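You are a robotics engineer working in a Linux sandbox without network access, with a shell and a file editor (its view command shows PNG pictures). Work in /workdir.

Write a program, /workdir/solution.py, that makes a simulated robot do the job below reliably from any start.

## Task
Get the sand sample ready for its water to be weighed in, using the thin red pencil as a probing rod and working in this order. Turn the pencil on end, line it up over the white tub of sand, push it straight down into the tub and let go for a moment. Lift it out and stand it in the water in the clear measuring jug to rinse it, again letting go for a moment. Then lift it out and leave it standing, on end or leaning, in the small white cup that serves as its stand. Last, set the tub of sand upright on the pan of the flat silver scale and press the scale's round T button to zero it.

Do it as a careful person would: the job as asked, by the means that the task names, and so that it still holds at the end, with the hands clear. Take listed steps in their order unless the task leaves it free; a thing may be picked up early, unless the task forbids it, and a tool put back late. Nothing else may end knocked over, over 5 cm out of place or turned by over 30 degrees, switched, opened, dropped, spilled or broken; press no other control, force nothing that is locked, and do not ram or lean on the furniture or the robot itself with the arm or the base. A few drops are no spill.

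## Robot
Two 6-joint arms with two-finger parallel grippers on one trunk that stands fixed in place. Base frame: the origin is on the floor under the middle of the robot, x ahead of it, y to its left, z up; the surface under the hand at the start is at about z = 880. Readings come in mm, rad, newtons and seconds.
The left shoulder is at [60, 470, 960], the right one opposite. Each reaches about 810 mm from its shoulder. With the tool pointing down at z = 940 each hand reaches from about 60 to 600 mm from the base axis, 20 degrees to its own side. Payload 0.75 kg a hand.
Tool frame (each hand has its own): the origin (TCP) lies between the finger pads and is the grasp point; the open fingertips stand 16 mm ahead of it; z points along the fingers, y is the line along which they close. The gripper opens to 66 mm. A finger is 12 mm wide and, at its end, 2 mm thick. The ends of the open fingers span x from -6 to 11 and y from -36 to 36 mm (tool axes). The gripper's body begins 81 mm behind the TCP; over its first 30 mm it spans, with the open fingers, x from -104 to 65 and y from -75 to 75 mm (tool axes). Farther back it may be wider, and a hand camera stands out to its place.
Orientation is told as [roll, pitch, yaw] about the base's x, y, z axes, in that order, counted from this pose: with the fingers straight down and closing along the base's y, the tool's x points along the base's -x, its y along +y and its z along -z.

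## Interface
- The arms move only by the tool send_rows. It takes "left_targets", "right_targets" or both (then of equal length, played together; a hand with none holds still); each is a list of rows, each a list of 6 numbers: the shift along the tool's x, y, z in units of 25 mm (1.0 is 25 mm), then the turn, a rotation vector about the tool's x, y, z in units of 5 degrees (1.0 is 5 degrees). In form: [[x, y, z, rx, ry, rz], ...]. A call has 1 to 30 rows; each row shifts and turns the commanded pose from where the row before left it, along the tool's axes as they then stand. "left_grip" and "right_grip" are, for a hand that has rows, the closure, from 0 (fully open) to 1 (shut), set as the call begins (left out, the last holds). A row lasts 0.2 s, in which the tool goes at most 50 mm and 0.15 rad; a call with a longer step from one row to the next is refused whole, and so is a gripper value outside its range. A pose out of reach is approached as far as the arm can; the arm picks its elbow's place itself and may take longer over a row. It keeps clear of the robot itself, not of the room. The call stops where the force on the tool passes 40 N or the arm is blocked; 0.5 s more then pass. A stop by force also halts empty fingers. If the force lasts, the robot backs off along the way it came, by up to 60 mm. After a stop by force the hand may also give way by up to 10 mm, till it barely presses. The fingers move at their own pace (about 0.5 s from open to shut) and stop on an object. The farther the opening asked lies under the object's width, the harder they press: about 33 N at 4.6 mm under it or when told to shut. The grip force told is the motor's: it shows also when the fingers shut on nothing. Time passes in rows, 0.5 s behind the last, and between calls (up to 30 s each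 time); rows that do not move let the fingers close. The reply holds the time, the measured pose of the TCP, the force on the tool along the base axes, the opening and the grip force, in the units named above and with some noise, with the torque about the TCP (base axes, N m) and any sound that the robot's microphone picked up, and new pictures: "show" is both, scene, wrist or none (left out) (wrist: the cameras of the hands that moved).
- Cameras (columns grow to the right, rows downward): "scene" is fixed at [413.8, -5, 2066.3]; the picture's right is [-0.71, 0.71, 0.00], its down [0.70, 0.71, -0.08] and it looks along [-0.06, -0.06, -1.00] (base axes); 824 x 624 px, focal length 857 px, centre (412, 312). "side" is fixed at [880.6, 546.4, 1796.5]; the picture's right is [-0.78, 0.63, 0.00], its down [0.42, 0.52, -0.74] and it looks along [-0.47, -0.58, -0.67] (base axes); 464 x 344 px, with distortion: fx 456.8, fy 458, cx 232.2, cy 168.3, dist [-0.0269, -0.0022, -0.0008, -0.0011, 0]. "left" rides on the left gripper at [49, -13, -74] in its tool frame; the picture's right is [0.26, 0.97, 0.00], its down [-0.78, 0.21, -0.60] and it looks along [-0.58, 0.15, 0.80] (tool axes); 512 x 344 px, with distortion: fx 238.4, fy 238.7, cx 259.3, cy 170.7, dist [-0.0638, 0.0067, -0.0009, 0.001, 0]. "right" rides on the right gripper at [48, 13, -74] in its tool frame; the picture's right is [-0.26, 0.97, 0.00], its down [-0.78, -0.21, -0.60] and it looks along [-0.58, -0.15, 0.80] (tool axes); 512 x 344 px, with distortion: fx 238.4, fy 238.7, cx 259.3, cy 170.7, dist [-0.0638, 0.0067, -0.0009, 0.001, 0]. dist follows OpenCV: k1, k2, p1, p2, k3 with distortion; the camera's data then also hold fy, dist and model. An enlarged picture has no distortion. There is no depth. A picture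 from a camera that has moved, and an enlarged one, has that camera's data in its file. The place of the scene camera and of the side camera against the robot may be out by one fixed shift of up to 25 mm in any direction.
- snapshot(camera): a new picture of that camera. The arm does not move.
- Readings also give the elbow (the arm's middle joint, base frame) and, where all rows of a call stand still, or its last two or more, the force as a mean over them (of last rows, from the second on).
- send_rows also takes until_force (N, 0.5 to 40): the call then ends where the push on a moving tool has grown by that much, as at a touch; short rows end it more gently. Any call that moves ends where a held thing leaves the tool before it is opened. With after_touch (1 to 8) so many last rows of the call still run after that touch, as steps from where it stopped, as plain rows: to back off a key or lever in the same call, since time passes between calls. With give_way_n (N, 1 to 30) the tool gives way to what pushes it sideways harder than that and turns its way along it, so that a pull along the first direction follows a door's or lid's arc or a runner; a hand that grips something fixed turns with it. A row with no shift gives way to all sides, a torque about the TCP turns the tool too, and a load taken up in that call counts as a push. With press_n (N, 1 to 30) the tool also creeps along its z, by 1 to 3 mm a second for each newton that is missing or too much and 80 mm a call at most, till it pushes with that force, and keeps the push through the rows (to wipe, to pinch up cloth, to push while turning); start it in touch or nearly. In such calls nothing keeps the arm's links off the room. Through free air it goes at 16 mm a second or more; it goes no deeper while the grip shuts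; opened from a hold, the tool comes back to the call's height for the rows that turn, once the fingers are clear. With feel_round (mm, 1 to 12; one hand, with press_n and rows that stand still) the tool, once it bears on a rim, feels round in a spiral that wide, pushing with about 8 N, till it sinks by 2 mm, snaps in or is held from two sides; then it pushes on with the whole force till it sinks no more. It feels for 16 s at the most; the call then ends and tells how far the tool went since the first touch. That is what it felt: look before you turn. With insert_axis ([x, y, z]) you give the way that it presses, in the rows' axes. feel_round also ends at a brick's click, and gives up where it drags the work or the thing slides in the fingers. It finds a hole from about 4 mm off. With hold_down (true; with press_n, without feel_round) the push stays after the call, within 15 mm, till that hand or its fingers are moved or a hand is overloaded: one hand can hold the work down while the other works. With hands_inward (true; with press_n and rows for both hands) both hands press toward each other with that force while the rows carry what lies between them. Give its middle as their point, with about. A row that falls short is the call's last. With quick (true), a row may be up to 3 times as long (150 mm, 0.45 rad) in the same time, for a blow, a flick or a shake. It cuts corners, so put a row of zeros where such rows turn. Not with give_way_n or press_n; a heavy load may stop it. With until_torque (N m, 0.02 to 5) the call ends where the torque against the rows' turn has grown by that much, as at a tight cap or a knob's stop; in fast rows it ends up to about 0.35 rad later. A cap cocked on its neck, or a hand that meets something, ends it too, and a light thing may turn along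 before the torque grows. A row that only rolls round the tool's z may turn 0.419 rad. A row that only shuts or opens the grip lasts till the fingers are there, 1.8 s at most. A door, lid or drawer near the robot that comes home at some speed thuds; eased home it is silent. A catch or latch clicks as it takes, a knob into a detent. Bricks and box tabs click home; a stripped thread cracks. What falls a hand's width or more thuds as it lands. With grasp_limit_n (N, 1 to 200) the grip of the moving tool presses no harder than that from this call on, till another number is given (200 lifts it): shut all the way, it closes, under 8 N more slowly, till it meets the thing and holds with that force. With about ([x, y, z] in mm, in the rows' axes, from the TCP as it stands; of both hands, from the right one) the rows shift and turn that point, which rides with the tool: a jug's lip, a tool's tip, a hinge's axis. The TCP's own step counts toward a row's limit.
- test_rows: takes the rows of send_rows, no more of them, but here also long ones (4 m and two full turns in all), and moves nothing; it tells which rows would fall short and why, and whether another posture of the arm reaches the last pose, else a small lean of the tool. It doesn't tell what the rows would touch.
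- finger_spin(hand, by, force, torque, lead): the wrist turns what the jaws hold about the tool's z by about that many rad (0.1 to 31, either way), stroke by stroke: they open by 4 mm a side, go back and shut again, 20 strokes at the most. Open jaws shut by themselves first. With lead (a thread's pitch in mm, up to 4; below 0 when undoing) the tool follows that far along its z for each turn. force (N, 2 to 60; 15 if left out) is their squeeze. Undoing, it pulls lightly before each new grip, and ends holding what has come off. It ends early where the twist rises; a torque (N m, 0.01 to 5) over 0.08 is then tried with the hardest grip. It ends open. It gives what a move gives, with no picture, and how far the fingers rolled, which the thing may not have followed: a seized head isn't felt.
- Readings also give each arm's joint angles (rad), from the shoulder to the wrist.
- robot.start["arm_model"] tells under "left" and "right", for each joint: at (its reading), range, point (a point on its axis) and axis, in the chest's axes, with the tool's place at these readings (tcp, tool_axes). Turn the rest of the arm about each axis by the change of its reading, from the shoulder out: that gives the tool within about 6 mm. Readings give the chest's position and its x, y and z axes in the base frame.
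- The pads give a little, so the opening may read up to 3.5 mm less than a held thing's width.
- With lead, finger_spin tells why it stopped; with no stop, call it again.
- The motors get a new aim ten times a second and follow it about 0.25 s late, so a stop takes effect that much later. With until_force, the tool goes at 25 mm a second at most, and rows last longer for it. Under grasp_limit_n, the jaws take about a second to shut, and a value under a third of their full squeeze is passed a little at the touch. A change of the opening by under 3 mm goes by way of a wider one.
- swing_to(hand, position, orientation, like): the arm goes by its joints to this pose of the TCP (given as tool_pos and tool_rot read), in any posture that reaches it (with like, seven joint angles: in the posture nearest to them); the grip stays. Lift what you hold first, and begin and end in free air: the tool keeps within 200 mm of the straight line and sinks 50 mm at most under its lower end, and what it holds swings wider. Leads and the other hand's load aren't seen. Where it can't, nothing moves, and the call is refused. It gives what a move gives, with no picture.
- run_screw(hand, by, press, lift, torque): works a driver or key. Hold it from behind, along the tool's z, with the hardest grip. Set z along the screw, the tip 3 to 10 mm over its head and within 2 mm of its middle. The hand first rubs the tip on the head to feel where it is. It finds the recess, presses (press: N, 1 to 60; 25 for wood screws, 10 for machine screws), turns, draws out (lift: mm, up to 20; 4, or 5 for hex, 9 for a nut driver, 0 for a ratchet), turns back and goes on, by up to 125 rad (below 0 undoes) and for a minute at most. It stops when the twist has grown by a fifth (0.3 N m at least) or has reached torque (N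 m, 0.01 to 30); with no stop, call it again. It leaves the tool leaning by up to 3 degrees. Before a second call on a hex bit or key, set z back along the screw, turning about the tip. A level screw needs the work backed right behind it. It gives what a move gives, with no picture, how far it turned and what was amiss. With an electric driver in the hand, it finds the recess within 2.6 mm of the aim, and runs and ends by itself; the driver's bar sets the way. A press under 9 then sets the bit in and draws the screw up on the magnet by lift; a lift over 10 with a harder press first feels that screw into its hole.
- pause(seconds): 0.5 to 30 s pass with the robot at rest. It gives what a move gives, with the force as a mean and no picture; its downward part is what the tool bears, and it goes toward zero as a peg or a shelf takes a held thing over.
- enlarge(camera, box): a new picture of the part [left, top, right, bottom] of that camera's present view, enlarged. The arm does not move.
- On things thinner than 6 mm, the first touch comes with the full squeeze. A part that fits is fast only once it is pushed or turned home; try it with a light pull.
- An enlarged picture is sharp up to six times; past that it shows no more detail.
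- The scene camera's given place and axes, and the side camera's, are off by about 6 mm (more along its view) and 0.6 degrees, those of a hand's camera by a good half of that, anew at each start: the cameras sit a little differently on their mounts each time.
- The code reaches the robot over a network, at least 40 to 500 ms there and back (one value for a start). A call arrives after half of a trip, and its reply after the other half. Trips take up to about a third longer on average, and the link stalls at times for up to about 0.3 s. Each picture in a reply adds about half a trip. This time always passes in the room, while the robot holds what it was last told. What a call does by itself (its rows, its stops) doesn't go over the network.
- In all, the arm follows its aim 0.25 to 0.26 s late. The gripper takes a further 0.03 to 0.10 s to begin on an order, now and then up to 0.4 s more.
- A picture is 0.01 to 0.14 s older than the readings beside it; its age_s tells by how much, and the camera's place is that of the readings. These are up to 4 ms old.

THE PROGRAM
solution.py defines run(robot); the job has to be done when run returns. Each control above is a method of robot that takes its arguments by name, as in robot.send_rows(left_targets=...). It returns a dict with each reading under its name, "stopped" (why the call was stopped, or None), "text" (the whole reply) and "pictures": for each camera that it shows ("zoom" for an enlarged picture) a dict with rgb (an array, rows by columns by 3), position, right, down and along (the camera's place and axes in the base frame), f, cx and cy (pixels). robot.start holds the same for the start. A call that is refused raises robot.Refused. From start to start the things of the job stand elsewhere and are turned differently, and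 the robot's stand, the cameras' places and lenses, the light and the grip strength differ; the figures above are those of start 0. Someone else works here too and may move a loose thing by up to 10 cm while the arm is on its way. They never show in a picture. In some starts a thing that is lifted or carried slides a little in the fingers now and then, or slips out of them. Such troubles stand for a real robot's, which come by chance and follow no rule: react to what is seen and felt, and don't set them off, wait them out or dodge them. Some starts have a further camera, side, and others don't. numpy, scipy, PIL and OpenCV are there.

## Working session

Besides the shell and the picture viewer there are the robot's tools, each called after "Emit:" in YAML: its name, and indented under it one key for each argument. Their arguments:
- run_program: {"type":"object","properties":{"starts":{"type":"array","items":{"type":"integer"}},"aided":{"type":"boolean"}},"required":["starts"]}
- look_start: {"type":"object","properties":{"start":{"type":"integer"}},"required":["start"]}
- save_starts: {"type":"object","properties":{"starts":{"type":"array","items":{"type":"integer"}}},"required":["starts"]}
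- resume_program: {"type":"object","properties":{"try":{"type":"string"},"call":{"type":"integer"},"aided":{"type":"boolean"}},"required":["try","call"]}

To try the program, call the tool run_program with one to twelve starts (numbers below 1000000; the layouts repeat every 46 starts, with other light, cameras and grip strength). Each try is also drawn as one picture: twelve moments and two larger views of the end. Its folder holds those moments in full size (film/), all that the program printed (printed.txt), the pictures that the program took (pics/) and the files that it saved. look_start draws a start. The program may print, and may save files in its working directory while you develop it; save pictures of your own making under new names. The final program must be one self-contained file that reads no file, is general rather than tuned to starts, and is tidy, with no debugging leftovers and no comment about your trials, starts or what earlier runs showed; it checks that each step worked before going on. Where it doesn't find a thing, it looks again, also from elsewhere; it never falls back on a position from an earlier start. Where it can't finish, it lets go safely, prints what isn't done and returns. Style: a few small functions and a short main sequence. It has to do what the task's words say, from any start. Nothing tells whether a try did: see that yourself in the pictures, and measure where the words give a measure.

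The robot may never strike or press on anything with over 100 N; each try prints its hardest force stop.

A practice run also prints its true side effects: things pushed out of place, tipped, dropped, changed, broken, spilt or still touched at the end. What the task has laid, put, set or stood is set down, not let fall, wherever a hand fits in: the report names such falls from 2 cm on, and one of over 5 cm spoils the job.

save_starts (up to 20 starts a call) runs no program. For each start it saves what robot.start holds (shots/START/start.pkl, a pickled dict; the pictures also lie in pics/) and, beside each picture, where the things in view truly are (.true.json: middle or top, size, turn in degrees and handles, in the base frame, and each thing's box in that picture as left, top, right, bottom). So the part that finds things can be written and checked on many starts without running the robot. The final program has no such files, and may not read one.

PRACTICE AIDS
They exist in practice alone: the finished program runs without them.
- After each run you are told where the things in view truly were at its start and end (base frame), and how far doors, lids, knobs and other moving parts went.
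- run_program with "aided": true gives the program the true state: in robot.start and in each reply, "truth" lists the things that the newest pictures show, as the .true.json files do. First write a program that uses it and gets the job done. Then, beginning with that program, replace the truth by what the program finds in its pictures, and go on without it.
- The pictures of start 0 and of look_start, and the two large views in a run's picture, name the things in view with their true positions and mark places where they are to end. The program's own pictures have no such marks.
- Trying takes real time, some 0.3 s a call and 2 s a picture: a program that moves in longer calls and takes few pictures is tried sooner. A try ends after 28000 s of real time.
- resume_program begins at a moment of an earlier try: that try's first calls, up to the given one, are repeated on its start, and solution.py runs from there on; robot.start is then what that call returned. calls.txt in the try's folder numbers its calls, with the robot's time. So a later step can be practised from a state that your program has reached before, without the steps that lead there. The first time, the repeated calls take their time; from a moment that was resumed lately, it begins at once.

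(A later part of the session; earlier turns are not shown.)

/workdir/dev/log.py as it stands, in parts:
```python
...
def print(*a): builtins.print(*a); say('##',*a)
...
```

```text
truly, at the end (base frame, mm): pencil middle [471.0, 15.0, 959.0], turned -7.0 degrees; sand tub middle [586.0, -178.0, 941.0], turned -12.0 degrees; measuring jug middle [582.0, 229.0, 952.0], turned 4.0 degrees; dosing cup middle [493.0, 14.0, 923.0], turned 1.0 degrees; kitchen scale pan top [574.0, -180.0, 898.0], turned -90.0 degrees; kitchen scale tare button middle [469.0, -245.0, 899.0], slid to -0.0 (shut 0.0, open 2.0); mixer switch middle [566.0, 410.0, 1157.0], turned to -60.0 degrees (shut -60.0, open 60.0); marker pen middle [276.0, -280.0, 889.0], turned -90.0 degrees; belt start button middle [554.0, -606.0, 943.0], slid to -0.0 (shut 0.0, open 4.0); gauging trowel middle [330.0, -805.0, 908.0], turned -90.0 degrees; belt stop button middle [554.0, -672.0, 943.0], slid to -0.0 (shut 0.0, open 4.0); mixer paddle middle [640.0, 410.0, 977.0], turned to -0.0 degrees (shut 0.0, open 360.0); belt direction switch middle [617.0, -606.0, 944.0], turned to -35.0 degrees (shut -35.0, open 35.0); mixing bowl middle [640.0, 410.0, 965.0], turned -90.0 degrees; belt speed switch middle [617.0, -672.0, 944.0], turned to -35.0 degrees (shut -35.0, open 35.0)
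truly, parts that move: kitchen scale tare button slides from 0 (shut) to 2 (open) mm: -0 at the start, -0 to 2 on the way, -0 at the end; mixer switch turns from -60 (shut) to 60 (open) degrees: -60 at the start, -60 to -60 on the way, -60 at the end; belt start button slides from 0 (shut) to 4 (open) mm: -0 at the start, -0 to -0 on the way, -0 at the end; belt stop button slides from 0 (shut) to 4 (open) mm: -0 at the start, -0 to -0 on the way, -0 at the end; mixer paddle turns from 0 (shut) to 360 (open) degrees: -0 at the start, -0 to -0 on the way, -0 at the end; belt direction switch turns from -35 (shut) to 35 (open) degrees: -35 at the start, -35 to -35 on the way, -35 at the end; mixer head slides from 0 (shut) to 170 (open) mm: 0 at the start, 0 to 0 on the way, 0 at the end; belt speed switch turns from -35 (shut) to 35 (open) degrees: -35 at the start, -35 to -35 on the way, -35 at the end
Done: finding the things
While probing the sand: the tub is no longer where it was
Done: probing the sand
Done: rinsing the pencil
Done: standing the pencil in its cup
Done: setting the tub on the scale
Done: zeroing the scale

start 43: the program ran to its end; ended at 455 s after 208 calls; force stops 0; side effects: none; picture: runs/028_start43/film.png
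truly, at the start (base frame, mm): pencil middle [369.0, 100.0, 884.0], turned -167.0 degrees; sand tub middle [403.0, -70.0, 923.0], turned 105.0 degrees; measuring jug middle [558.0, 178.0, 952.0], turned 68.0 degrees; dosing cup middle [564.0, 14.0, 923.0], turned -11.0 degrees; kitchen scale pan top [628.0, -180.0, 898.0], turned -90.0 degrees; kitchen scale tare button middle [523.0, -245.0, 899.0], slid to -0.0 (shut 0.0, open 2.0); mixer switch middle [616.0, 410.0, 1157.0], turned to -60.0 degrees (shut -60.0, open 60.0); marker pen middle [330.0, -280.0, 889.0], turned -90.0 degrees; gauging trowel middle [380.0, -805.0, 908.0], turned -90.0 degrees; belt start button middle [604.0, -606.0, 943.0], slid to -0.0 (shut 0.0, open 4.0); belt stop button middle [604.0, -672.0, 943.0], slid to -0.0 (shut 0.0, open 4.0); mixer paddle middle [690.0, 410.0, 977.0], turned to -0.0 degrees (shut 0.0, open 360.0); mixing bowl middle [690.0, 410.0, 965.0], turned -90.0 degrees; belt direction switch middle [667.0, -606.0, 944.0], turned to -35.0 degrees (shut -35.0, open 35.0)
truly, at the end (base frame, mm): pencil middle [543.0, 16.0, 959.0], turned 0.0 degrees; sand tub middle [639.0, -177.0, 941.0], turned 99.0 degrees; measuring jug middle [558.0, 178.0, 952.0], turned 67.0 degrees; dosing cup middle [565.0, 15.0, 923.0], turned -11.0 degrees; kitchen scale pan top [628.0, -180.0, 898.0], turned -90.0 degrees; kitchen scale tare button middle [523.0, -245.0, 899.0], slid to -0.0 (shut 0.0, open 2.0); marker pen middle [330.0, -280.0, 889.0], turned -90.0 degrees; mixer switch middle [616.0, 410.0, 1157.0], turned to -60.0 degrees (shut -60.0, open 60.0); gauging trowel middle [380.0, -805.0, 908.0], turned -90.0 degrees; belt start button middle [604.0, -606.0, 943.0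], slid to -0.0 (shut 0.0, open 4.0); belt stop button middle [604.0, -672.0, 943.0], slid to -0.0 (shut 0.0, open 4.0)
truly, parts that move: kitchen scale tare button slides from 0 (shut) to 2 (open) mm: -0 at the start, -0 to 2 on the way, -0 at the end; mixer switch turns from -60 (shut) to 60 (open) degrees: -60 at the start, -60 to -60 on the way, -60 at the end; belt start button slides from 0 (shut) to 4 (open) mm: -0 at the start, -0 to -0 on the way, -0 at the end; belt stop button slides from 0 (shut) to 4 (open) mm: -0 at the start, -0 to -0 on the way, -0 at the end; mixer paddle turns from 0 (shut) to 360 (open) degrees: -0 at the start, -0 to -0 on the way, -0 at the end; belt direction switch turns from -35 (shut) to 35 (open) degrees: -35 at the start, -35 to -35 on the way, -35 at the end; mixer head slides from 0 (shut) to 170 (open) mm: 0 at the start, 0 to 0 on the way, 0 at the end; plasticiser pump slides from 0 (shut) to 13 (open) mm: -0 at the start, -0 to -0 on the way, -0 at the end
Done: finding the things
Done: probing the sand
While rinsing the pencil: the jug is no longer where it was
Done: rinsing the pencil
Done: standing the pencil in its cup
Done: setting the tub on the scale
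Done: zeroing the scale

start 44: the program ran to its end; ended at 673 s after 233 calls; force stops 0; side effects: pencil on the floor; picture: runs/028_start44/film.png
truly, at the start (base frame, mm): pencil middle [301.0, 170.0, 884.0], turned 87.0 degrees; sand tub middle [339.0, -76.0, 923.0], turned -175.0 degrees; measuring jug middle [568.0, 259.0, 952.0], turned 88.0 degrees; dosing cup middle [606.0, 69.0, 923.0], turned 103.0 degrees; kitchen scale pan top [631.0, -130.0, 898.0], turned -90.0 degrees; kitchen scale tare button middle [526.0, -195.0, 899.0], slid to -0.0 (shut 0.0, open 2.0); mixer switch middle [616.0, 460.0, 1157.0], turned to -60.0 degrees (shut -60.0, open 60.0); gauging trowel middle [380.0, -755.0, 908.0], turned -90.0 degrees; marker pen middle [333.0, -230.0, 889.0], turned -90.0 degrees; belt start button middle [604.0, -556.0, 943.0], slid to -0.0 (shut 0.0, open 4.0); belt stop button middle [604.0, -622.0, 943.0], slid to -0.0 (shut 0.0, open 4.0); mixer paddle middle [690.0, 460.0, 977.0], turned to -0.0 degrees (shut 0.0, open 360.0); belt direction switch middle [667.0, -556.0, 944.0], turned to -35.0 degrees (shut -35.0, open 35.0); mixing bowl middle [690.0, 460.0, 965.0], turned -90.0 degrees; belt speed switch middle [667.0, -622.0, 944.0], turned to -35.0 degrees (shut -35.0, open 35.0)
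truly, at the end (base frame, mm): pencil middle [235.0, 160.0, 4.0], turned -89.0 degrees; sand tub middle [339.0, -76.0, 923.0], turned -175.0 degrees; measuring jug middle [568.0, 259.0, 952.0], turned 88.0 degrees; dosing cup middle [606.0, 69.0, 923.0], turned 103.0 degrees; kitchen scale pan top [631.0, -130.0, 898.0], turned -90.0 degrees; kitchen scale tare button middle [526.0, -195.0, 899.0], slid to -0.0 (shut 0.0, open 2.0); gauging trowel middle [380.0, -755.0, 908.0], turned -90.0 degrees; marker pen middle [333.0, -230.0, 889.0], turned -90.0 degrees; belt start button middle [604.0, -556.0, 943.0], slid to -0.0 (shut 0.0, open 4.0); belt stop button middle [604.0, -622.0, 943.0], slid to -0.0 (shut 0.0, open 4.0); belt direction switch middle [667.0, -556.0, 944.0], turned to -35.0 degrees (shut -35.0, open 35.0); mixer paddle middle [690.0, 460.0, 977.0], turned to -0.0 degrees (shut 0.0, open 360.0)
truly, parts that move: kitchen scale tare button slides from 0 (shut) to 2 (open) mm: -0 at the start, -0 to -0 on the way, -0 at the end; mixer switch turns from -60 (shut) to 60 (open) degrees: -60 at the start, -60 to -60 on the way, -60 at the end; belt start button slides from 0 (shut) to 4 (open) mm: -0 at the start, -0 to -0 on the way, -0 at the end; belt stop button slides from 0 (shut) to 4 (open) mm: -0 at the start, -0 to -0 on the way, -0 at the end; mixer paddle turns from 0 (shut) to 360 (open) degrees: -0 at the start, -0 to -0 on the way, -0 at the end; belt direction switch turns from -35 (shut) to 35 (open) degrees: -35 at the start, -35 to -35 on the way, -35 at the end; belt speed switch turns from -35 (shut) to 35 (open) degrees: -35 at the start, -35 to -35 on the way, -35 at the end; mixer head slides from 0 (shut) to 170 (open) mm: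 0 at the start, 0 to 0 on the way, 0 at the end
Done: finding the things
While probing the sand: the right hand shut to 0.0 mm
While probing the sand: the right arm stopped: stopped in row 11 (right hand): the held thing left the tool; the commanded pose is now the measured one
While probing the sand: the pencil is not to be seen
While probing the sand: the pencil is not to be seen
While probing the sand: the pencil is not to be seen
While probing the sand: the pencil is not to be seen
While probing the sand: the pencil is not to be seen
While probing the sand: the pencil is not to be seen
Not done: probing the sand, rinsing the pencil, standing the pencil in its cup, setting the tub on the scale, zeroing the scale

start 45: the program ran to its end; ended at 446 s after 197 calls; force stops 0; side effects: none; picture: runs/028_start45/film.png
truly, at the start (base frame, mm): pencil middle [418.0, 218.0, 884.0], turned 77.0 degrees; sand tub middle [346.0, 6.0, 923.0], turned 122.0 degrees; measuring jug middle [639.0, 73.0, 952.0], turned -90.0 degrees; dosing cup middle [496.0, 30.0, 923.0], turned -90.0 degrees; kitchen scale pan top [634.0, -180.0, 898.0], turned -90.0 degrees; kitchen scale tare button middle [529.0, -245.0, 899.0], slid to -0.0 (shut 0.0, open 2.0); mixer switch middle [616.0, 410.0, 1157.0], turned to -60.0 degrees (shut -60.0, open 60.0); marker pen middle [336.0, -280.0, 889.0], turned -90.0 degrees; gauging trowel middle [380.0, -805.0, 908.0], turned -90.0 degrees; belt start button middle [604.0, -606.0, 943.0], slid to -0.0 (shut 0.0, open 4.0); belt stop button middle [604.0, -672.0, 943.0], slid to -0.0 (shut 0.0, open 4.0); mixer paddle middle [690.0, 410.0, 977.0], turned to -0.0 degrees (shut 0.0, open 360.0); belt direction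 switch middle [667.0, -606.0, 944.0], turned to -35.0 degrees (shut -35.0, open 35.0); mixing bowl middle [690.0, 410.0, 965.0], turned -90.0 degrees
truly, at the end (base frame, mm): pencil middle [472.0, 29.0, 959.0], turned 6.0 degrees; sand tub middle [640.0, -187.0, 941.0], turned 116.0 degrees; measuring jug middle [639.0, 73.0, 952.0], turned -90.0 degrees; dosing cup middle [494.0, 29.0, 923.0], turned -90.0 degrees; kitchen scale pan top [634.0, -180.0, 898.0], turned -90.0 degrees; kitchen scale tare button middle [529.0, -245.0, 899.0], slid to -0.0 (shut 0.0, open 2.0); marker pen middle [336.0, -280.0, 889.0], turned -90.0 degrees; mixer switch middle [616.0, 410.0, 1157.0], turned to -60.0 degrees (shut -60.0, open 60.0); gauging trowel middle [380.0, -805.0, 908.0], turned -90.0 degrees; belt start button middle [604.0, -606.0, 943.0], slid to -0.0 (shut 0.0, open 4.0); belt stop button middle [604.0, -672.0, 943.0], slid to -0.0 (shut 0.0, open 4.0)
truly, parts that move: kitchen scale tare button slides from 0 (shut) to 2 (open) mm: -0 at the start, -0 to 1.8 on the way, -0 at the end; mixer switch turns from -60 (shut) to 60 (open) degrees: -60 at the start, -60 to -60 on the way, -60 at the end; belt start button slides from 0 (shut) to 4 (open) mm: -0 at the start, -0 to -0 on the way, -0 at the end; belt stop button slides from 0 (shut) to 4 (open) mm: -0 at the start, -0 to -0 on the way, -0 at the end; mixer paddle turns from 0 (shut) to 360 (open) degrees: -0 at the start, -0 to -0 on the way, -0 at the end; belt direction switch turns from -35 (shut) to 35 (open) degrees: -35 at the start, -35 to -35 on the way, -35 at the end; mixer head slides from 0 (shut) to 170 (open) mm: 0 at the start, 0 to 0 on the way, 0 at the end; top tool chest drawer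 slides from 0 (shut) to 375 (open) mm: 0 at the start, 0 to 0 on the way, 0 at the end
Done: finding the things
Done: probing the sand
Done: rinsing the pencil
Done: standing the pencil in its cup
Done: setting the tub on the scale
Done: zeroing the scale

start 0: the program ran to its end; ended at 455 s after 234 calls; force stops 0; side effects: none; picture: runs/028_start0/film.png
truly, at the start (base frame, mm): pencil middle [292.0, 98.0, 884.0], turned -2.0 degrees; sand tub middle [336.0, -154.0, 923.0], turned -163.0 degrees; measuring jug middle [506.0, 158.0, 952.0], turned -153.0 degrees; dosing cup middle [630.0, -70.0, 923.0], turned 71.0 degrees; kitchen scale pan top [664.0, -230.0, 898.0], turned -90.0 degrees; kitchen scale tare button middle [559.0, -295.0, 899.0], slid to -0.0 (shut 0.0, open 2.0); mixer switch middle [566.0, 360.0, 1157.0], turned to -60.0 degrees (shut -60.0, open 60.0); marker pen middle [366.0, -330.0, 889.0], turned -90.0 degrees; mixer paddle middle [640.0, 360.0, 977.0], turned to -0.0 degrees (shut 0.0, open 360.0); mixing bowl middle [640.0, 360.0, 965.0], turned -90.0 degrees; mixer head middle [725.0, 360.0, 1180.0], slid to 0.0 (shut 0.0, open 170.0)
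truly, at the end (base frame, mm): pencil middle [324.0, -176.0, 942.0], turned 62.0 degrees; sand tub middle [336.0, -155.0, 923.0], turned -163.0 degrees; measuring jug middle [506.0, 158.0, 952.0], turned -153.0 degrees; dosing cup middle [630.0, -70.0, 923.0], turned 71.0 degrees; kitchen scale pan top [664.0, -230.0, 898.0], turned -90.0 degrees; kitchen scale tare button middle [559.0, -295.0, 899.0], slid to -0.0 (shut 0.0, open 2.0); marker pen middle [366.0, -330.0, 889.0], turned -90.0 degrees; belt start button middle [554.0, -656.0, 943.0], slid to -0.0 (shut 0.0, open 4.0); gauging trowel middle [330.0, -855.0, 908.0], turned -90.0 degrees; mixer paddle middle [640.0, 360.0, 977.0], turned to -0.0 degrees (shut 0.0, open 360.0); belt stop button middle [554.0, -722.0, 943.0], slid to -0.0 (shut 0.0, open 4.0); mixing bowl middle [640.0, 360.0, 965.0], turned -90.0 degrees; belt direction switch middle [617.0, -656.0, 944.0], turned to -35.0 degrees (shut -35.0, open 35.0)
truly, parts that move: kitchen scale tare button slides from 0 (shut) to 2 (open) mm: -0 at the start, -0 to -0 on the way, -0 at the end; mixer switch turns from -60 (shut) to 60 (open) degrees: -60 at the start, -60 to -60 on the way, -60 at the end; mixer paddle turns from 0 (shut) to 360 (open) degrees: -0 at the start, -0 to -0 on the way, -0 at the end; mixer head slides from 0 (shut) to 170 (open) mm: 0 at the start, 0 to 0 on the way, 0 at the end; belt start button slides from 0 (shut) to 4 (open) mm: -0 at the start, -0 to -0 on the way, -0 at the end; belt stop button slides from 0 (shut) to 4 (open) mm: -0 at the start, -0 to -0 on the way, -0 at the end; belt direction switch turns from -35 (shut) to 35 (open) degrees: -35 at the start, -35 to -35 on the way, -35 at the end;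 top tool chest drawer slides from 0 (shut) to 375 (open) mm: 0 at the start, 0 to 0 on the way, 0 at the end
Done: finding the things
Done: probing the sand
While rinsing the pencil: the right arm cannot reach there
While rinsing the pencil: the right arm cannot reach there
While rinsing the pencil: the right arm cannot reach there
While rinsing the pencil: the right arm cannot reach there
While rinsing the pencil: the right arm cannot reach there
While rinsing the pencil: the right arm cannot reach there
While rinsing the pencil: the right arm cannot reach there
While rinsing the pencil: the right arm cannot reach there
Not done: rinsing the pencil, standing the pencil in its cup, setting the tub on the scale, zeroing the scale

start 7: the program ran to its end; ended at 401 s after 195 calls; force stops 0; side effects: none; picture: runs/028_start7/film.png
truly, at the start (base frame, mm): pencil middle [318.0, 260.0, 884.0], turned -122.0 degrees; sand tub middle [356.0, 105.0, 923.0], turned -171.0 degrees; measuring jug middle [613.0, 278.0, 952.0], turned -168.0 degrees; dosing cup middle [614.0, 112.0, 923.0], turned 133.0 degrees; kitchen scale pan top [643.0, -80.0, 898.0], turned -90.0 degrees; kitchen scale tare button middle [538.0, -145.0, 899.0], slid to -0.0 (shut 0.0, open 2.0); mixer switch middle [616.0, 510.0, 1157.0], turned to -60.0 degrees (shut -60.0, open 60.0); gauging trowel middle [380.0, -705.0, 908.0], turned -90.0 degrees; belt start button middle [604.0, -506.0, 943.0], slid to -0.0 (shut 0.0, open 4.0); belt stop button middle [604.0, -572.0, 943.0], slid to -0.0 (shut 0.0, open 4.0); marker pen middle [345.0, -180.0, 889.0], turned -90.0 degrees; belt direction switch middle [667.0, -506.0, 944.0], turned to -35.0 degrees (shut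 -35.0, open 35.0); mixer paddle middle [690.0, 510.0, 977.0], turned to -0.0 degrees (shut 0.0, open 360.0); belt speed switch middle [667.0, -572.0, 944.0], turned to -35.0 degrees (shut -35.0, open 35.0); mixing bowl middle [690.0, 510.0, 965.0], turned -90.0 degrees
truly, at the end (base frame, mm): pencil middle [324.0, 122.0, 949.0], turned -24.0 degrees; sand tub middle [356.0, 105.0, 923.0], turned -171.0 degrees; measuring jug middle [613.0, 278.0, 952.0], turned -168.0 degrees; dosing cup middle [614.0, 112.0, 923.0], turned 133.0 degrees; kitchen scale pan top [643.0, -80.0, 898.0], turned -90.0 degrees; kitchen scale tare button middle [538.0, -145.0, 899.0], slid to -0.0 (shut 0.0, open 2.0); gauging trowel middle [380.0, -705.0, 908.0], turned -90.0 degrees; mixer switch middle [616.0, 510.0, 1157.0], turned to -60.0 degrees (shut -60.0, open 60.0); belt start button middle [604.0, -506.0, 943.0], slid to -0.0 (shut 0.0, open 4.0); belt stop button middle [604.0, -572.0, 943.0], slid to -0.0 (shut 0.0, open 4.0); marker pen middle [345.0, -180.0, 889.0], turned -90.0 degrees; belt direction switch middle [667.0, -506.0, 944.0], turned to -35.0 degrees (shut -35.0, open 35.0)
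truly, parts that move: kitchen scale tare button slides from 0 (shut) to 2 (open) mm: -0 at the start, -0 to -0 on the way, -0 at the end; mixer switch turns from -60 (shut) to 60 (open) degrees: -60 at the start, -60 to -60 on the way, -60 at the end; belt start button slides from 0 (shut) to 4 (open) mm: -0 at the start, -0 to -0 on the way, -0 at the end; belt stop button slides from 0 (shut) to 4 (open) mm: -0 at the start, -0 to -0 on the way, -0 at the end; belt direction switch turns from -35 (shut) to 35 (open) degrees: -35 at the start, -35 to -35 on the way, -35 at the end; mixer paddle turns from 0 (shut) to 360 (open) degrees: -0 at the start, -0 to -0 on the way, -0 at the end; belt speed switch turns from -35 (shut) to 35 (open) degrees: -35 at the start, -35 to -35 on the way, -35 at the end; mixer head slides from 0 (shut) to 170 (open) mm: 0 at the start, 0 to 0 on the way, 0 at the end
Done: finding the things
Done: probing the sand
While rinsing the pencil: injected
While rinsing the pencil: injected
While rinsing the pencil: injected
While rinsing the pencil: injected
While rinsing the pencil: injected
While rinsing the pencil: injected
While rinsing the pencil: injected
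While rinsing the pencil: injected
Not done: rinsing the pencil, standing the pencil in its cup, setting the tub on the scale, zeroing the scale
```

```bash
cd /workdir
grep -vE "learn|mount" runs/028_start44/out.txt | cut -c1-200 | head -50; echo; grep -vE "learn|mount" runs/028_start0/out.txt | cut -c1-200 | sed -n 2,60p
```

```text
[6 4s]   zero 1.00
[26 64s] survey scale[ 634.4 -145.     0. ] tub[342.1 -89.9   0. ] cup[609.8  55.2   0. ] jug[568.8 228.8   0. ] jugyaw 86 88.0 sunk 1.7
[26 64s] INJECT ('stale', 'cup', (-60, 40))
[26 64s]   fit_pencil 0.83 [0.84] c[303.6 156.9 884. ] lean 90 az -93 | err [-0.2  2.  -0. ] true lean 90 az -93 lo 880
[26 64s]   fit_pencil 0.20 [0.19] c[ 322.6 -139.   964.8] lean 17 az -95 | err [  18.3 -294.3   80.8] true lean 90 az -93 lo 880
[26 64s] mixer err [-11.   -0.3]
[26 64s] ## Done: finding the things
[26 64s] PICK for tub right al 65 u s143 tilt 24
[28 76s]   fit_pencil 0.81 [0.84, 0.82] c[303.7 157.2 884. ] lean 90 az -93 | err [-0.1  2.3 -0. ] true lean 90 az -93 lo 880
[28 76s]   fit_pencil 0.80 [0.82] c[303.7 157.2 884. ] lean 90 az -93 | err [-0.1  2.4 -0. ] true lean 90 az -93 lo 880
[29 79s]   grip right 30 -> 29.9 tcp [297.7  77.3 963.2]
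[32 82s]   settle [-0.6  0.3 -0.5] w 29.9
[33 83s]   fit_pencil 0.81 [0.84, 0.82, 0.81] c[303.7 157.2 884. ] lean 90 az -93 | err [-0.2  2.3  0. ] true lean 90 az -93 lo 880
[33 83s]   fit_pencil 0.80 [0.81] c[303.6 157.1 884. ] lean 90 az -93 | err [-0.3  2.2 -0. ] true lean 90 az -93 lo 880
[34 86s]   ease at [300.4  96.6 904.3] short [-0.2  1.9  8.4] F [1.3, 0.5, 5.9] 
[36 89s]   grip right 0 -> 0.0 tcp [300.4  96.4 907.2]
[36 89s] ## While probing the sand: the right hand shut to 0.0 mm
[37 90s]   grip left 66.0 -> 66.0 tcp [ 280.2  457.4 1161.1]
[38 92s]   grip left 66 -> 66.0 tcp [ 280.2  457.4 1161.1]
[39 93s]   grip right 30.0 -> 29.6 tcp [300.7  96.2 907.5]
[41 97s]   grip right 66 -> 66.0 tcp [299.   86.3 974.3]
[46 102s] survey scale[ 634.4 -145.     0. ] tub[342.1 -89.9   0. ] cup[609.8  55.2   0. ] jug[569.1 228.5   0. ] jugyaw 86 88.0 sunk 1.7
[46 102s]   fit_pencil 0.83 [0.84] c[296.1 157.4 884. ] lean 90 az -93 | err [0.2 2.6 0. ] true lean 89 az -92 lo 878
[46 102s]   fit_pencil 0.20 [0.18] c[ 333.7 -141.9  964.2] lean 18 az -124 | err [  37.3 -297.2   80.2] true lean 89 az -92 lo 878
[46 102s] PICK for tub right al 65 u s143 tilt 25
[48 112s]   fit_pencil 0.82 [0.84, 0.83] c[296.  157.7 884. ] lean 90 az -92 | err [0.1 2.8 0. ] true lean 89 az -92 lo 878
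[48 112s]   fit_pencil 0.81 [0.83] c[296.  158.1 884. ] lean 90 az -92 | err [0.2 3.3 0. ] true lean 89 az -92 lo 878
[49 115s]   grip right 30 -> 30.0 tcp [291.4  77.3 968.9]
[54 120s]   settle [-0.5  1.5  2.5] w 30.0
[55 121s]   fit_pencil 0.81 [0.84, 0.83, 0.82] c[296.  157.7 884. ] lean 90 az -92 | err [0.2 2.8 0. ] true lean 89 az -92 lo 878
[55 121s]   fit_pencil 0.81 [0.83] c[296.  157.9 884. ] lean 90 az -93 | err [0.1 3.  0. ] true lean 89 az -92 lo 878
[56 124s]   ease at [290.4  94.6 899. ] short [-2.9 -0.6  3.2] F [-8.3, -19.0, 3.7] 
[58 128s]   grip right 0 -> 6.6 tcp [289.6  95.5 901.1]
[58 128s]   hold [13.2 -3.7 12.7] al 64 ytilt 0.7 w 6.6
[59 131s]    STOP stopped in row 11 (right hand): the held thing left the tool; the commanded pose is now the measured one
[59 131s] ## While probing the sand: the right arm stopped: stopped in row 11 (right hand): the held thing left the tool; the commanded pose is now the measured one
[60 132s]   grip left 66.0 -> 66.0 tcp [ 279.4  457.4 1161.6]
[61 134s]   grip left 66 -> 66.0 tcp [ 279.4  457.4 1161.7]
[62 135s]   grip right 30.0 -> 30.0 tcp [ 274.    59.7 1014.1]
[64 138s]   grip right 66 -> 66.1 tcp [ 273.5   49.4 1084.4]
[69 143s] survey scale[ 634.4 -145.     0. ] tub[342.1 -89.9   0. ] cup[609.8  55.2   0. ] jug[569.1 228.5   0. ] jugyaw 86 88.0 sunk 1.7
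[69 143s]   fit_pencil 0.29 [0.33] c[243.1  51.3 884. ] lean 90 az -89 | err [  5.  -93.6 880. ] true lean 90 az 91 lo 0
[69 143s]   fit_pencil 0.21 [0.2] c[ 322.7 -139.2  965.1] lean 17 az -96 | err [  84.3 -284.4  961.1] true lean 90 az 91 lo 0
[89 204s] survey scale[ 634.2 -145.     0. ] tub[342.1 -89.6   0. ] cup[610.3  54.7   0. ] jug[569.8 228.6   0. ] jugyaw 87 88.0 sunk 1.7
[89 204s] ## While probing the sand: the pencil is not to be seen
[90 226s]   grip left 66.0 -> 66.0 tcp [ 280.1  455.9 1160.4]
[91 228s]   grip left 66 -> 66.0 tcp [ 280.1  455.9 1160.4]
[92 229s]   grip right 66.0 -> 66.1 tcp [ 279.2 -491.6 1160.6]
[93 230s]   grip right 66 -> 66.1 tcp [ 279.1 -491.6 1160.6]
[97 230s] survey scale[ 634.4 -145.     0. ] tub[342.1 -89.9   0. ] cup[609.7  55.1   0. ] jug[569.  228.5   0. ] jugyaw 86 88.0 sunk 1.7

[26 60s] survey scale[ 660.7 -250.3    0. ] tub[ 332.3 -171.9    0. ] cup[628.2 -89.6   0. ] jug[518.1 146.5   0. ] jugyaw -154 -153.0 sunk -6.4
[26 60s] INJECT ('stale2', 'tub', (-20, 75))
[26 60s]   fit_pencil 0.73 [0.72] c[290.5  81.4 884. ] lean 90 az 178 | err [0.5 0.2 0. ] true lean 90 az 178 lo 879
[26 60s]   fit_pencil 0.22 [0.22] c[ 332.8 -205.2  943.8] lean 48 az -60 | err [  44.7 -285.2   59.8] true lean 90 az 178 lo 879
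[26 60s] mixer err [-11.8  -1.8]
[26 60s] ## Done: finding the things
[26 60s] PICK for tub left al 78 u s141 tilt 12
[28 71s]   fit_pencil 0.75 [0.72, 0.8] c[290.5  81.3 884. ] lean 90 az 178 | err [0.6 0.1 0. ] true lean 90 az 178 lo 879
[28 71s]   fit_pencil 0.78 [0.8] c[291.   81.1 884. ] lean 90 az 178 | err [ 1.1 -0.1 -0. ] true lean 90 az 178 lo 879
[29 73s]   grip left 30 -> 30.0 tcp [225.4  81.3 964.2]
[32 76s]   settle [-0.4 -0.4  0.7] w 30.0
[33 77s]   fit_pencil 0.76 [0.72, 0.8, 0.79] c[290.5  81.3 884. ] lean 90 az 178 | err [0.6 0.1 0. ] true lean 90 az 178 lo 879
[33 77s]   fit_pencil 0.77 [0.79] c[290.9  81.  884. ] lean 90 az 178 | err [ 1.  -0.2  0. ] true lean 90 az 178 lo 879
[34 80s]   ease at [231.8  82.8 897.8] short [-0.1 -0.7  2.6] F [0.0, -3.8, 12.3] 
[36 82s]   grip left 0 -> 6.6 tcp [231.6  82.8 897.9]
[36 82s]   hold [12.8  0.5 11.5] al 77 ytilt -0.7 w 6.6
[37 85s] STAND tub tilt 81 q [ -52.  -43.   65. -104.   43.  -64.] az 93
[38 89s]   settle [-2.4  0.6  1.4] w 6.6
[38 89s]   watch right [ -41. -121.  120.   47.  102. -103.] side-on 0.23
[42 97s]   fit_pencil 0.45 [0.63, 0.57, 0.52] c[ 329.  -182.9 1074.1] lean 10 az 77 | err [ -8.3 -11.    0.1] true lean 0 az 164 lo 988
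[42 97s]   hold [12.7  0.2 10.6] al 67 ytilt -2.3 w 6.6
[42 97s]   check tub ['[ 332.  -171.8] 0.41', '[ 332.1 -171.8] 0.41'] shift [-0.2  0.1  0. ] err [-0.3  0.1  0. ] yaw 0
[42 97s] STAND tub tilt 71 q [-53. -45.  61. -83.  40. -82.] az 93
[43 101s]   settle [-2.8 -0.9  0.6] w 6.6
[45 102s]   check tub ['[ 332.9 -171.7] 0.52', '[ 332.9 -171.8] 0.52'] shift [0.8 0.1 0. ] err [0.5 0.1 0. ] yaw 0
[49 108s]   settle [ 0.1 -0.1 -0.2] w 6.6
[51 110s]   ease at [ 335.2 -147.2 1029.9] short [1.4 0.3 1.1] F [13.6, -17.8, -1.5] c[ 333.3 -165.7  969.8] lean 4 az 95 | err [ -6.1 -10.8  -0.2] true lean 0 az -121 lo 884
[53 111s]    pencil moved [343.0, -137.0, 969.0] -> [331.0, -158.0, 963.0] [array([ 335.6, -146.7, 1030. ]), array([ 222. , -443.2, 1087.2])]
[53 113s]   grip left 66 -> 65.8 tcp [ 335.6 -146.7 1030. ]
[54 113s]    pencil moved [331.0, -158.0, 963.0] -> [320.0, -178.0, 946.0] [array([ 335.6, -146.7, 1030. ]), array([ 222. , -443.2, 1087.2])]
[55 119s]   grip left 66 -> 65.8 tcp [ 330.9 -159.  1131.9]
[55 119s]   watch right [ -40. -121.  120.   48.  102. -102.] side-on 0.21
[63 133s] survey scale[ 660.7 -250.4    0. ] tub[ 332.3 -171.     0. ] cup[628.2 -89.6   0. ] jug[518.1 146.5   0. ] jugyaw -154 -153.0 sunk -6.4
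[63 133s]   fit_pencil 0.51 [0.25, 0.84] c[ 316.7 -195.2  943.5] lean 46 az -120 | err [-0.5  0.7 -2.5] true lean 44 az -119 lo 883
[63 133s] ## Done: probing the sand
[63 133s] PICK for jug right al 45 u s159 tilt 1
[65 140s]   fit_pencil 0.55 [0.25, 0.83, 0.72] c[ 316.8 -195.5  943.6] lean 46 az -120 | err [-0.4  0.3 -2.4] true lean 44 az -119 lo 883
[66 142s]   grip right 30 -> 29.8 tcp [ 290.  -241.5 1078.3]
[70 145s]   settle [0.7 0.3 0. ] w 29.8
[71 146s]   fit_pencil 0.57 [0.25, 0.83, 0.72, 0.68] c[ 317.  -195.4  943.6] lean 46 az -120 | err [-0.2  0.5 -1.4] true lean 44 az -119 lo 883
[73 150s]   settle [ 0.7 -0.2 -0.7] w 29.8
[74 151s]   grip right 0 -> 6.3 tcp [ 291.5 -241.3 1005.4]
[74 151s]   hold [-2.2  0.5 14.3] al 44 ytilt 0.1 w 6.3
[75 154s] STAND jug tilt 57 q [  58.  -35.   33.  -18.   34. -158.] az -135
[76 160s]   settle [-1.3 -0.8  1.8] w 6.3
[76 160s]   watch left [ -26. -128.  117.  -11.   51.   12.] side-on 0.94
[80 166s]   fit_pencil 0.48 [0.63, 0.44, 0.65] c[ 491.8  121.8 1124.9] lean 27 az -130 | err [ 0.9  1.8 -2.1] true lean 23 az -131 lo 1047
[80 166s]   hold [-3.5 -1.6 15.6] al 45 ytilt 0.1 w 6.3
[80 166s]   check jug ['[518.1 146.7] 0.29', '[518.1 146.7] 0.29'] shift [-0.   0.2  0. ] err [-0.1  0.1  0. ] yaw -154
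[80 166s] STAND jug tilt 58 q [  58.  -36.   34.  -17.   34. -158.] az -135
[81 170s]   settle [-0.7  0.2  1.7] w 6.3
[83 170s]   check jug ['[518.6 146.7] 0.37', '[518.6 146.7] 0.37'] shift [0.5 0.  0. ] err [0.4 0.1 0. ] yaw -154
[83 170s] ## While rinsing the pencil: the right arm cannot reach there
[84 173s]   grip left 65.8 -> 65.8 tcp [ 280.8  316.6 1128.8]
[85 174s]   grip left 66 -> 65.8 tcp [ 280.7  316.5 1128.8]
[92 185s] survey scale[ 660.7 -250.3    0. ] tub[ 332.2 -172.8    0. ] cup[628.2 -89.6   0. ] jug[518.1 146.5   0. ] jugyaw -154 -153.0 sunk -6.4
[92 185s] STAND jug tilt 58 q [  58.  -36.   34.  -17.   34. -158.] az -135
[94 195s]   settle [-1.2  0.3  0.7] w 6.3
[94 195s]   watch left [   4. -120.  114.  -42.   64.   56.] side-on 0.95
```

View /workdir/runs/028_start44/film.png

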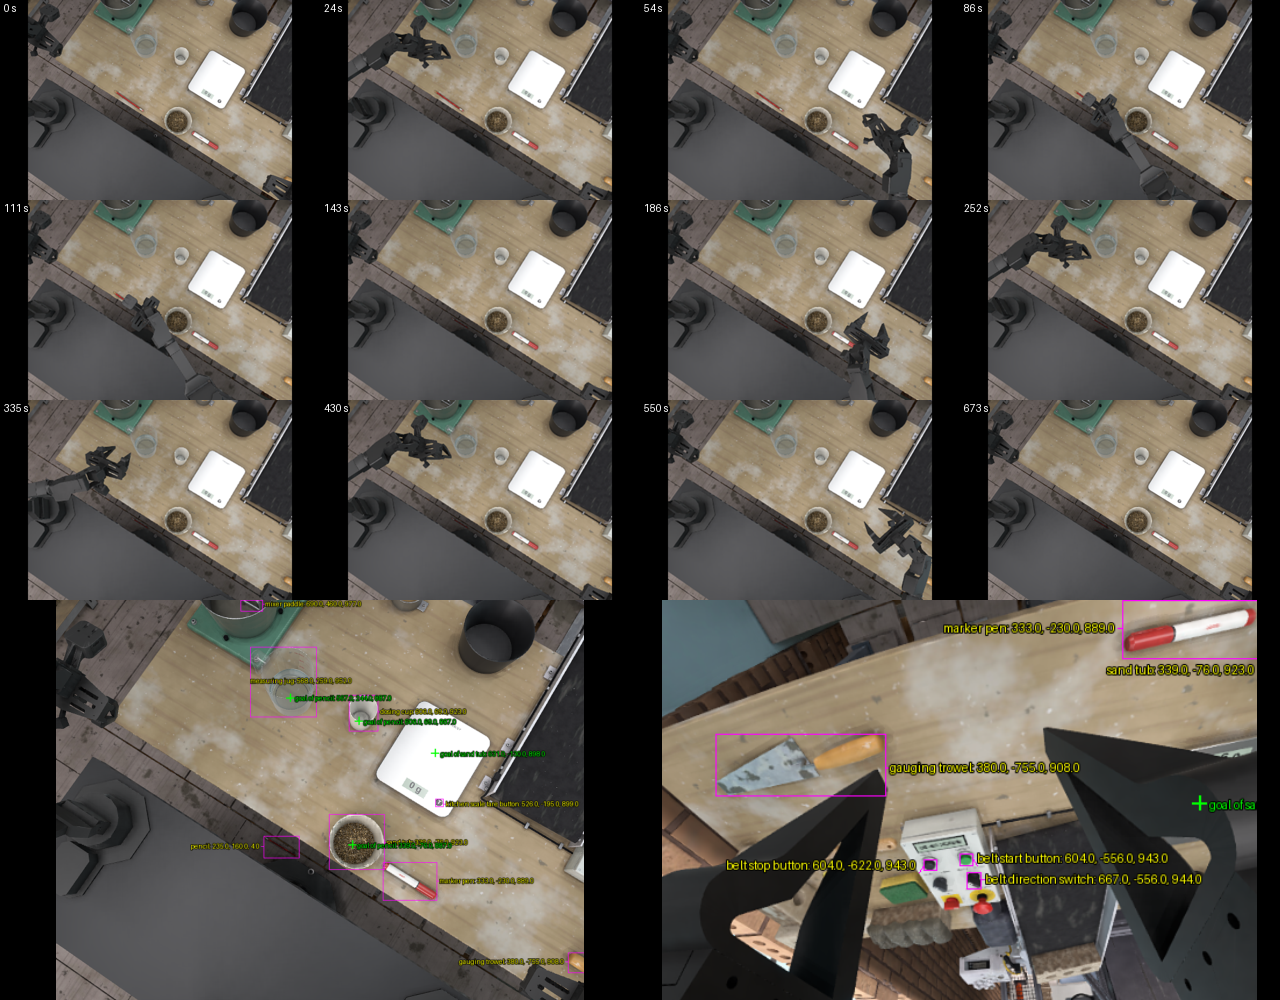

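```bash
cd /workdir; for d in runs/02[23578]_*; do awk -v d=${d#runs/} '/PICK for/{p=$0; sub(/.*PICK for /,"",p)} /ease at/&&!/lean/&&!/\]$/{e=$0; sub(/.*ease at/,"",e); f=1; next} f&&/grip .* 0 ->/{g=$0; sub(/.* 0 ->/,"",g); print d,p,"|",e,"|",g; f=0}' $d/out.txt; done | sed 's/  */ /g' | awk '!/TUB/' | python3 -c "
import sys,re,numpy as np
for l in sys.stdin:
    v=[np.array(x.replace(',',' ').split(),float) for x in re.findall(r'\[(.*?)\]',l)]; h=l.split('|')[0].split(); w=l.split('|')[2].split()[0]
    sh=np.array([60,470 if 'left' in l else -470])
    print(h[0][:3],h[0][9:],h[2][0],h[4],'r%.0f'%np.linalg.norm(v[0][:2]-sh),'short%.1f'%v[1][2],'Fz%.0f'%v[2][2],'rise%.1f'%(v[3][2]-v[0][2]),'w'+w,end=' | ')
"; echo; ls runs/028_start0/v04*; grep -B12 -A3 "cannot reach" runs/028_start38/out.txt | grep -v learn | cut -c1-200
```

```text
022 2 l 90 r504 short2.5 Fz15 rise0.1 w6.3 | 023 10 l 90 r483 short2.3 Fz15 rise1.3 w6.4 | 023 11 l 78 r402 short3.5 Fz16 rise0.2 w6.5 | 023 12 r 78 r497 short3.2 Fz12 rise0.8 w6.3 | 023 3 l 78 r306 short2.5 Fz21 rise0.1 w6.8 | 023 4 l 78 r495 short3.8 Fz20 rise-0.3 w6.5 | 023 5 l 78 r377 short3.3 Fz17 rise0.1 w6.5 | 023 6 l 78 r510 short3.1 Fz11 rise0.2 w6.2 | 023 8 l 78 r405 short3.4 Fz15 rise0.6 w6.0 | 025 13 l 78 r315 short3.3 Fz20 rise0.5 w7.0 | 025 14 l 78 r505 short3.5 Fz14 rise0.3 w6.7 | 025 15 l 78 r377 short2.5 Fz13 rise0.1 w6.8 | 025 16 l 90 r476 short3.4 Fz16 rise0.2 w5.9 | 025 17 l 78 r430 short3.0 Fz14 rise0.1 w6.4 | 025 18 l 78 r432 short3.9 Fz17 rise-0.1 w6.8 | 025 19 l 78 r327 short3.0 Fz17 rise0.2 w6.8 | 025 20 r 78 r589 short2.5 Fz12 rise0.4 w6.7 | 025 21 l 102 r520 short4.0 Fz13 rise0.5 w5.8 | 025 22 l 78 r413 short3.1 Fz13 rise0.4 w6.5 | 027 23 l 78 r287 short2.9 Fz18 rise0.2 w7.0 | 027 24 l 102 r561 short3.6 Fz11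 rise0.4 w5.9 | 027 25 l 78 r416 short4.4 Fz19 rise0.2 w6.6 | 027 26 l 78 r454 short3.4 Fz12 rise0.1 w6.7 | 027 27 l 78 r437 short2.8 Fz10 rise0.1 w6.7 | 027 28 l 78 r421 short3.7 Fz14 rise0.5 w6.9 | 027 29 l 78 r310 short3.6 Fz20 rise0.3 w6.6 | 027 31 l 78 r392 short2.6 Fz14 rise0.2 w6.5 | 027 32 l 78 r350 short3.4 Fz18 rise0.0 w6.7 | 027 33 l 78 r476 short1.8 Fz11 rise0.6 w6.8 | 027 34 r 78 r575 short2.8 Fz7 rise1.9 w6.5 | 027 35 l 78 r430 short2.3 Fz17 rise0.3 w6.5 | 028 0 l 78 r424 short2.6 Fz12 rise0.1 w6.6 | 028 36 l 78 r352 short4.2 Fz16 rise0.0 w6.1 | 028 36 l 78 r312 short3.7 Fz17 rise0.1 w6.7 | 028 37 l 78 r329 short2.6 Fz14 rise0.3 w6.4 | 028 38 l 78 r566 short2.5 Fz14 rise0.4 w7.0 | 028 39 l 78 r430 short3.0 Fz17 rise0.0 w6.3 | 028 39 l 78 r440 short2.8 Fz14 rise0.4 w6.4 | 028 40 l 78 r288 short3.7 Fz25 rise0.1 w6.9 | 028 41 l 78 r421 short2.2 Fz10 rise0.1 w6.9 | 028 42 l 78 r327 short2.8 Fz19 rise0.0 w6.8 | 028 43 l 102 r498 short4.0 Fz12 rise0.2 w6.6 | 028 44 r 65 r615 short8.4 Fz6 rise2.9 w0.0 | 028 44 r 65 r610 short3.2 Fz4 rise2.1 w6.6 | 028 45 l 78 r446 short4.1 Fz13 rise0.0 w6.4 | 028 7 l 78 r342 short3.0 Fz17 rise-0.1 w6.7 | 
runs/028_start0/v042_pencil6.jpg
runs/028_start0/v042_tub.jpg
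runs/028_start0/v045_tub.jpg
[47 108s]   fit_pencil 0.57 [0.71, 0.75, 0.45] c[ 462.3 -186.4 1069.2] lean 2 az 94 | err [-1.8  0.9 -0.8] true lean 0 az 65 lo 984
[47 108s]   hold [11.4 -0.9 10.2] al 76 ytilt -0.8 w 7.0
[47 108s]   check tub ['[ 461.3 -185.6] 0.34', '[ 461.3 -185.6] 0.34'] shift [0.4 1.1 0. ] err [0.1 1.7 0. ] yaw 0
[47 108s] STAND tub tilt 80 q [-65. -35.  48.  92.  27.  79.] az 121
[48 112s]   settle [ 1.4 -0.9 -1.9] w 7.0
[50 113s]   check tub ['[ 461.6 -186.9] 0.41', '[ 461.6 -186.9] 0.41'] shift [ 0.3 -1.3  0. ] err [0.5 0.5 0. ] yaw 0
[54 120s]   settle [ 1.1 -0.5 -0.3] w 7.0
[56 123s]   ease at [ 446.6 -171.3 1029.4] short [ 0.7 -1.4  1.3] F [12.6, -24.2, -4.6] c[ 459.1 -182.1  970.2] lean 4 az 122 | err [-1.   0.2 -0.8] true lean 0 az 123 lo 885
[58 126s]   grip left 66 -> 66.0 tcp [ 447.3 -170.9 1033.8]
[58 126s] ## While probing the sand: the left arm cannot reach there
[59 126s]    pencil moved [444.0, -157.0, 969.0] -> [431.0, -137.0, 962.0] [array([ 447.3, -170.9, 1033.8]), array([ 295.5, -429.3, 1089.4])]
[59 127s]   grip left 66.0 -> 66.0 tcp [ 447.4 -170.9 1034.1]
[61 130s]   grip left 66 -> 66.0 tcp [ 432.2 -158.8 1083.5]
```

```bash
cd /workdir; python3 -c "
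import cv2,glob
f=glob.glob('runs/028_start0/v042_pencil*')[0]; im=cv2.imread(f); cv2.imwrite('dev/a.png',cv2.resize(im,None,fx=.8,fy=.8))"
```

```text
(no output)
```

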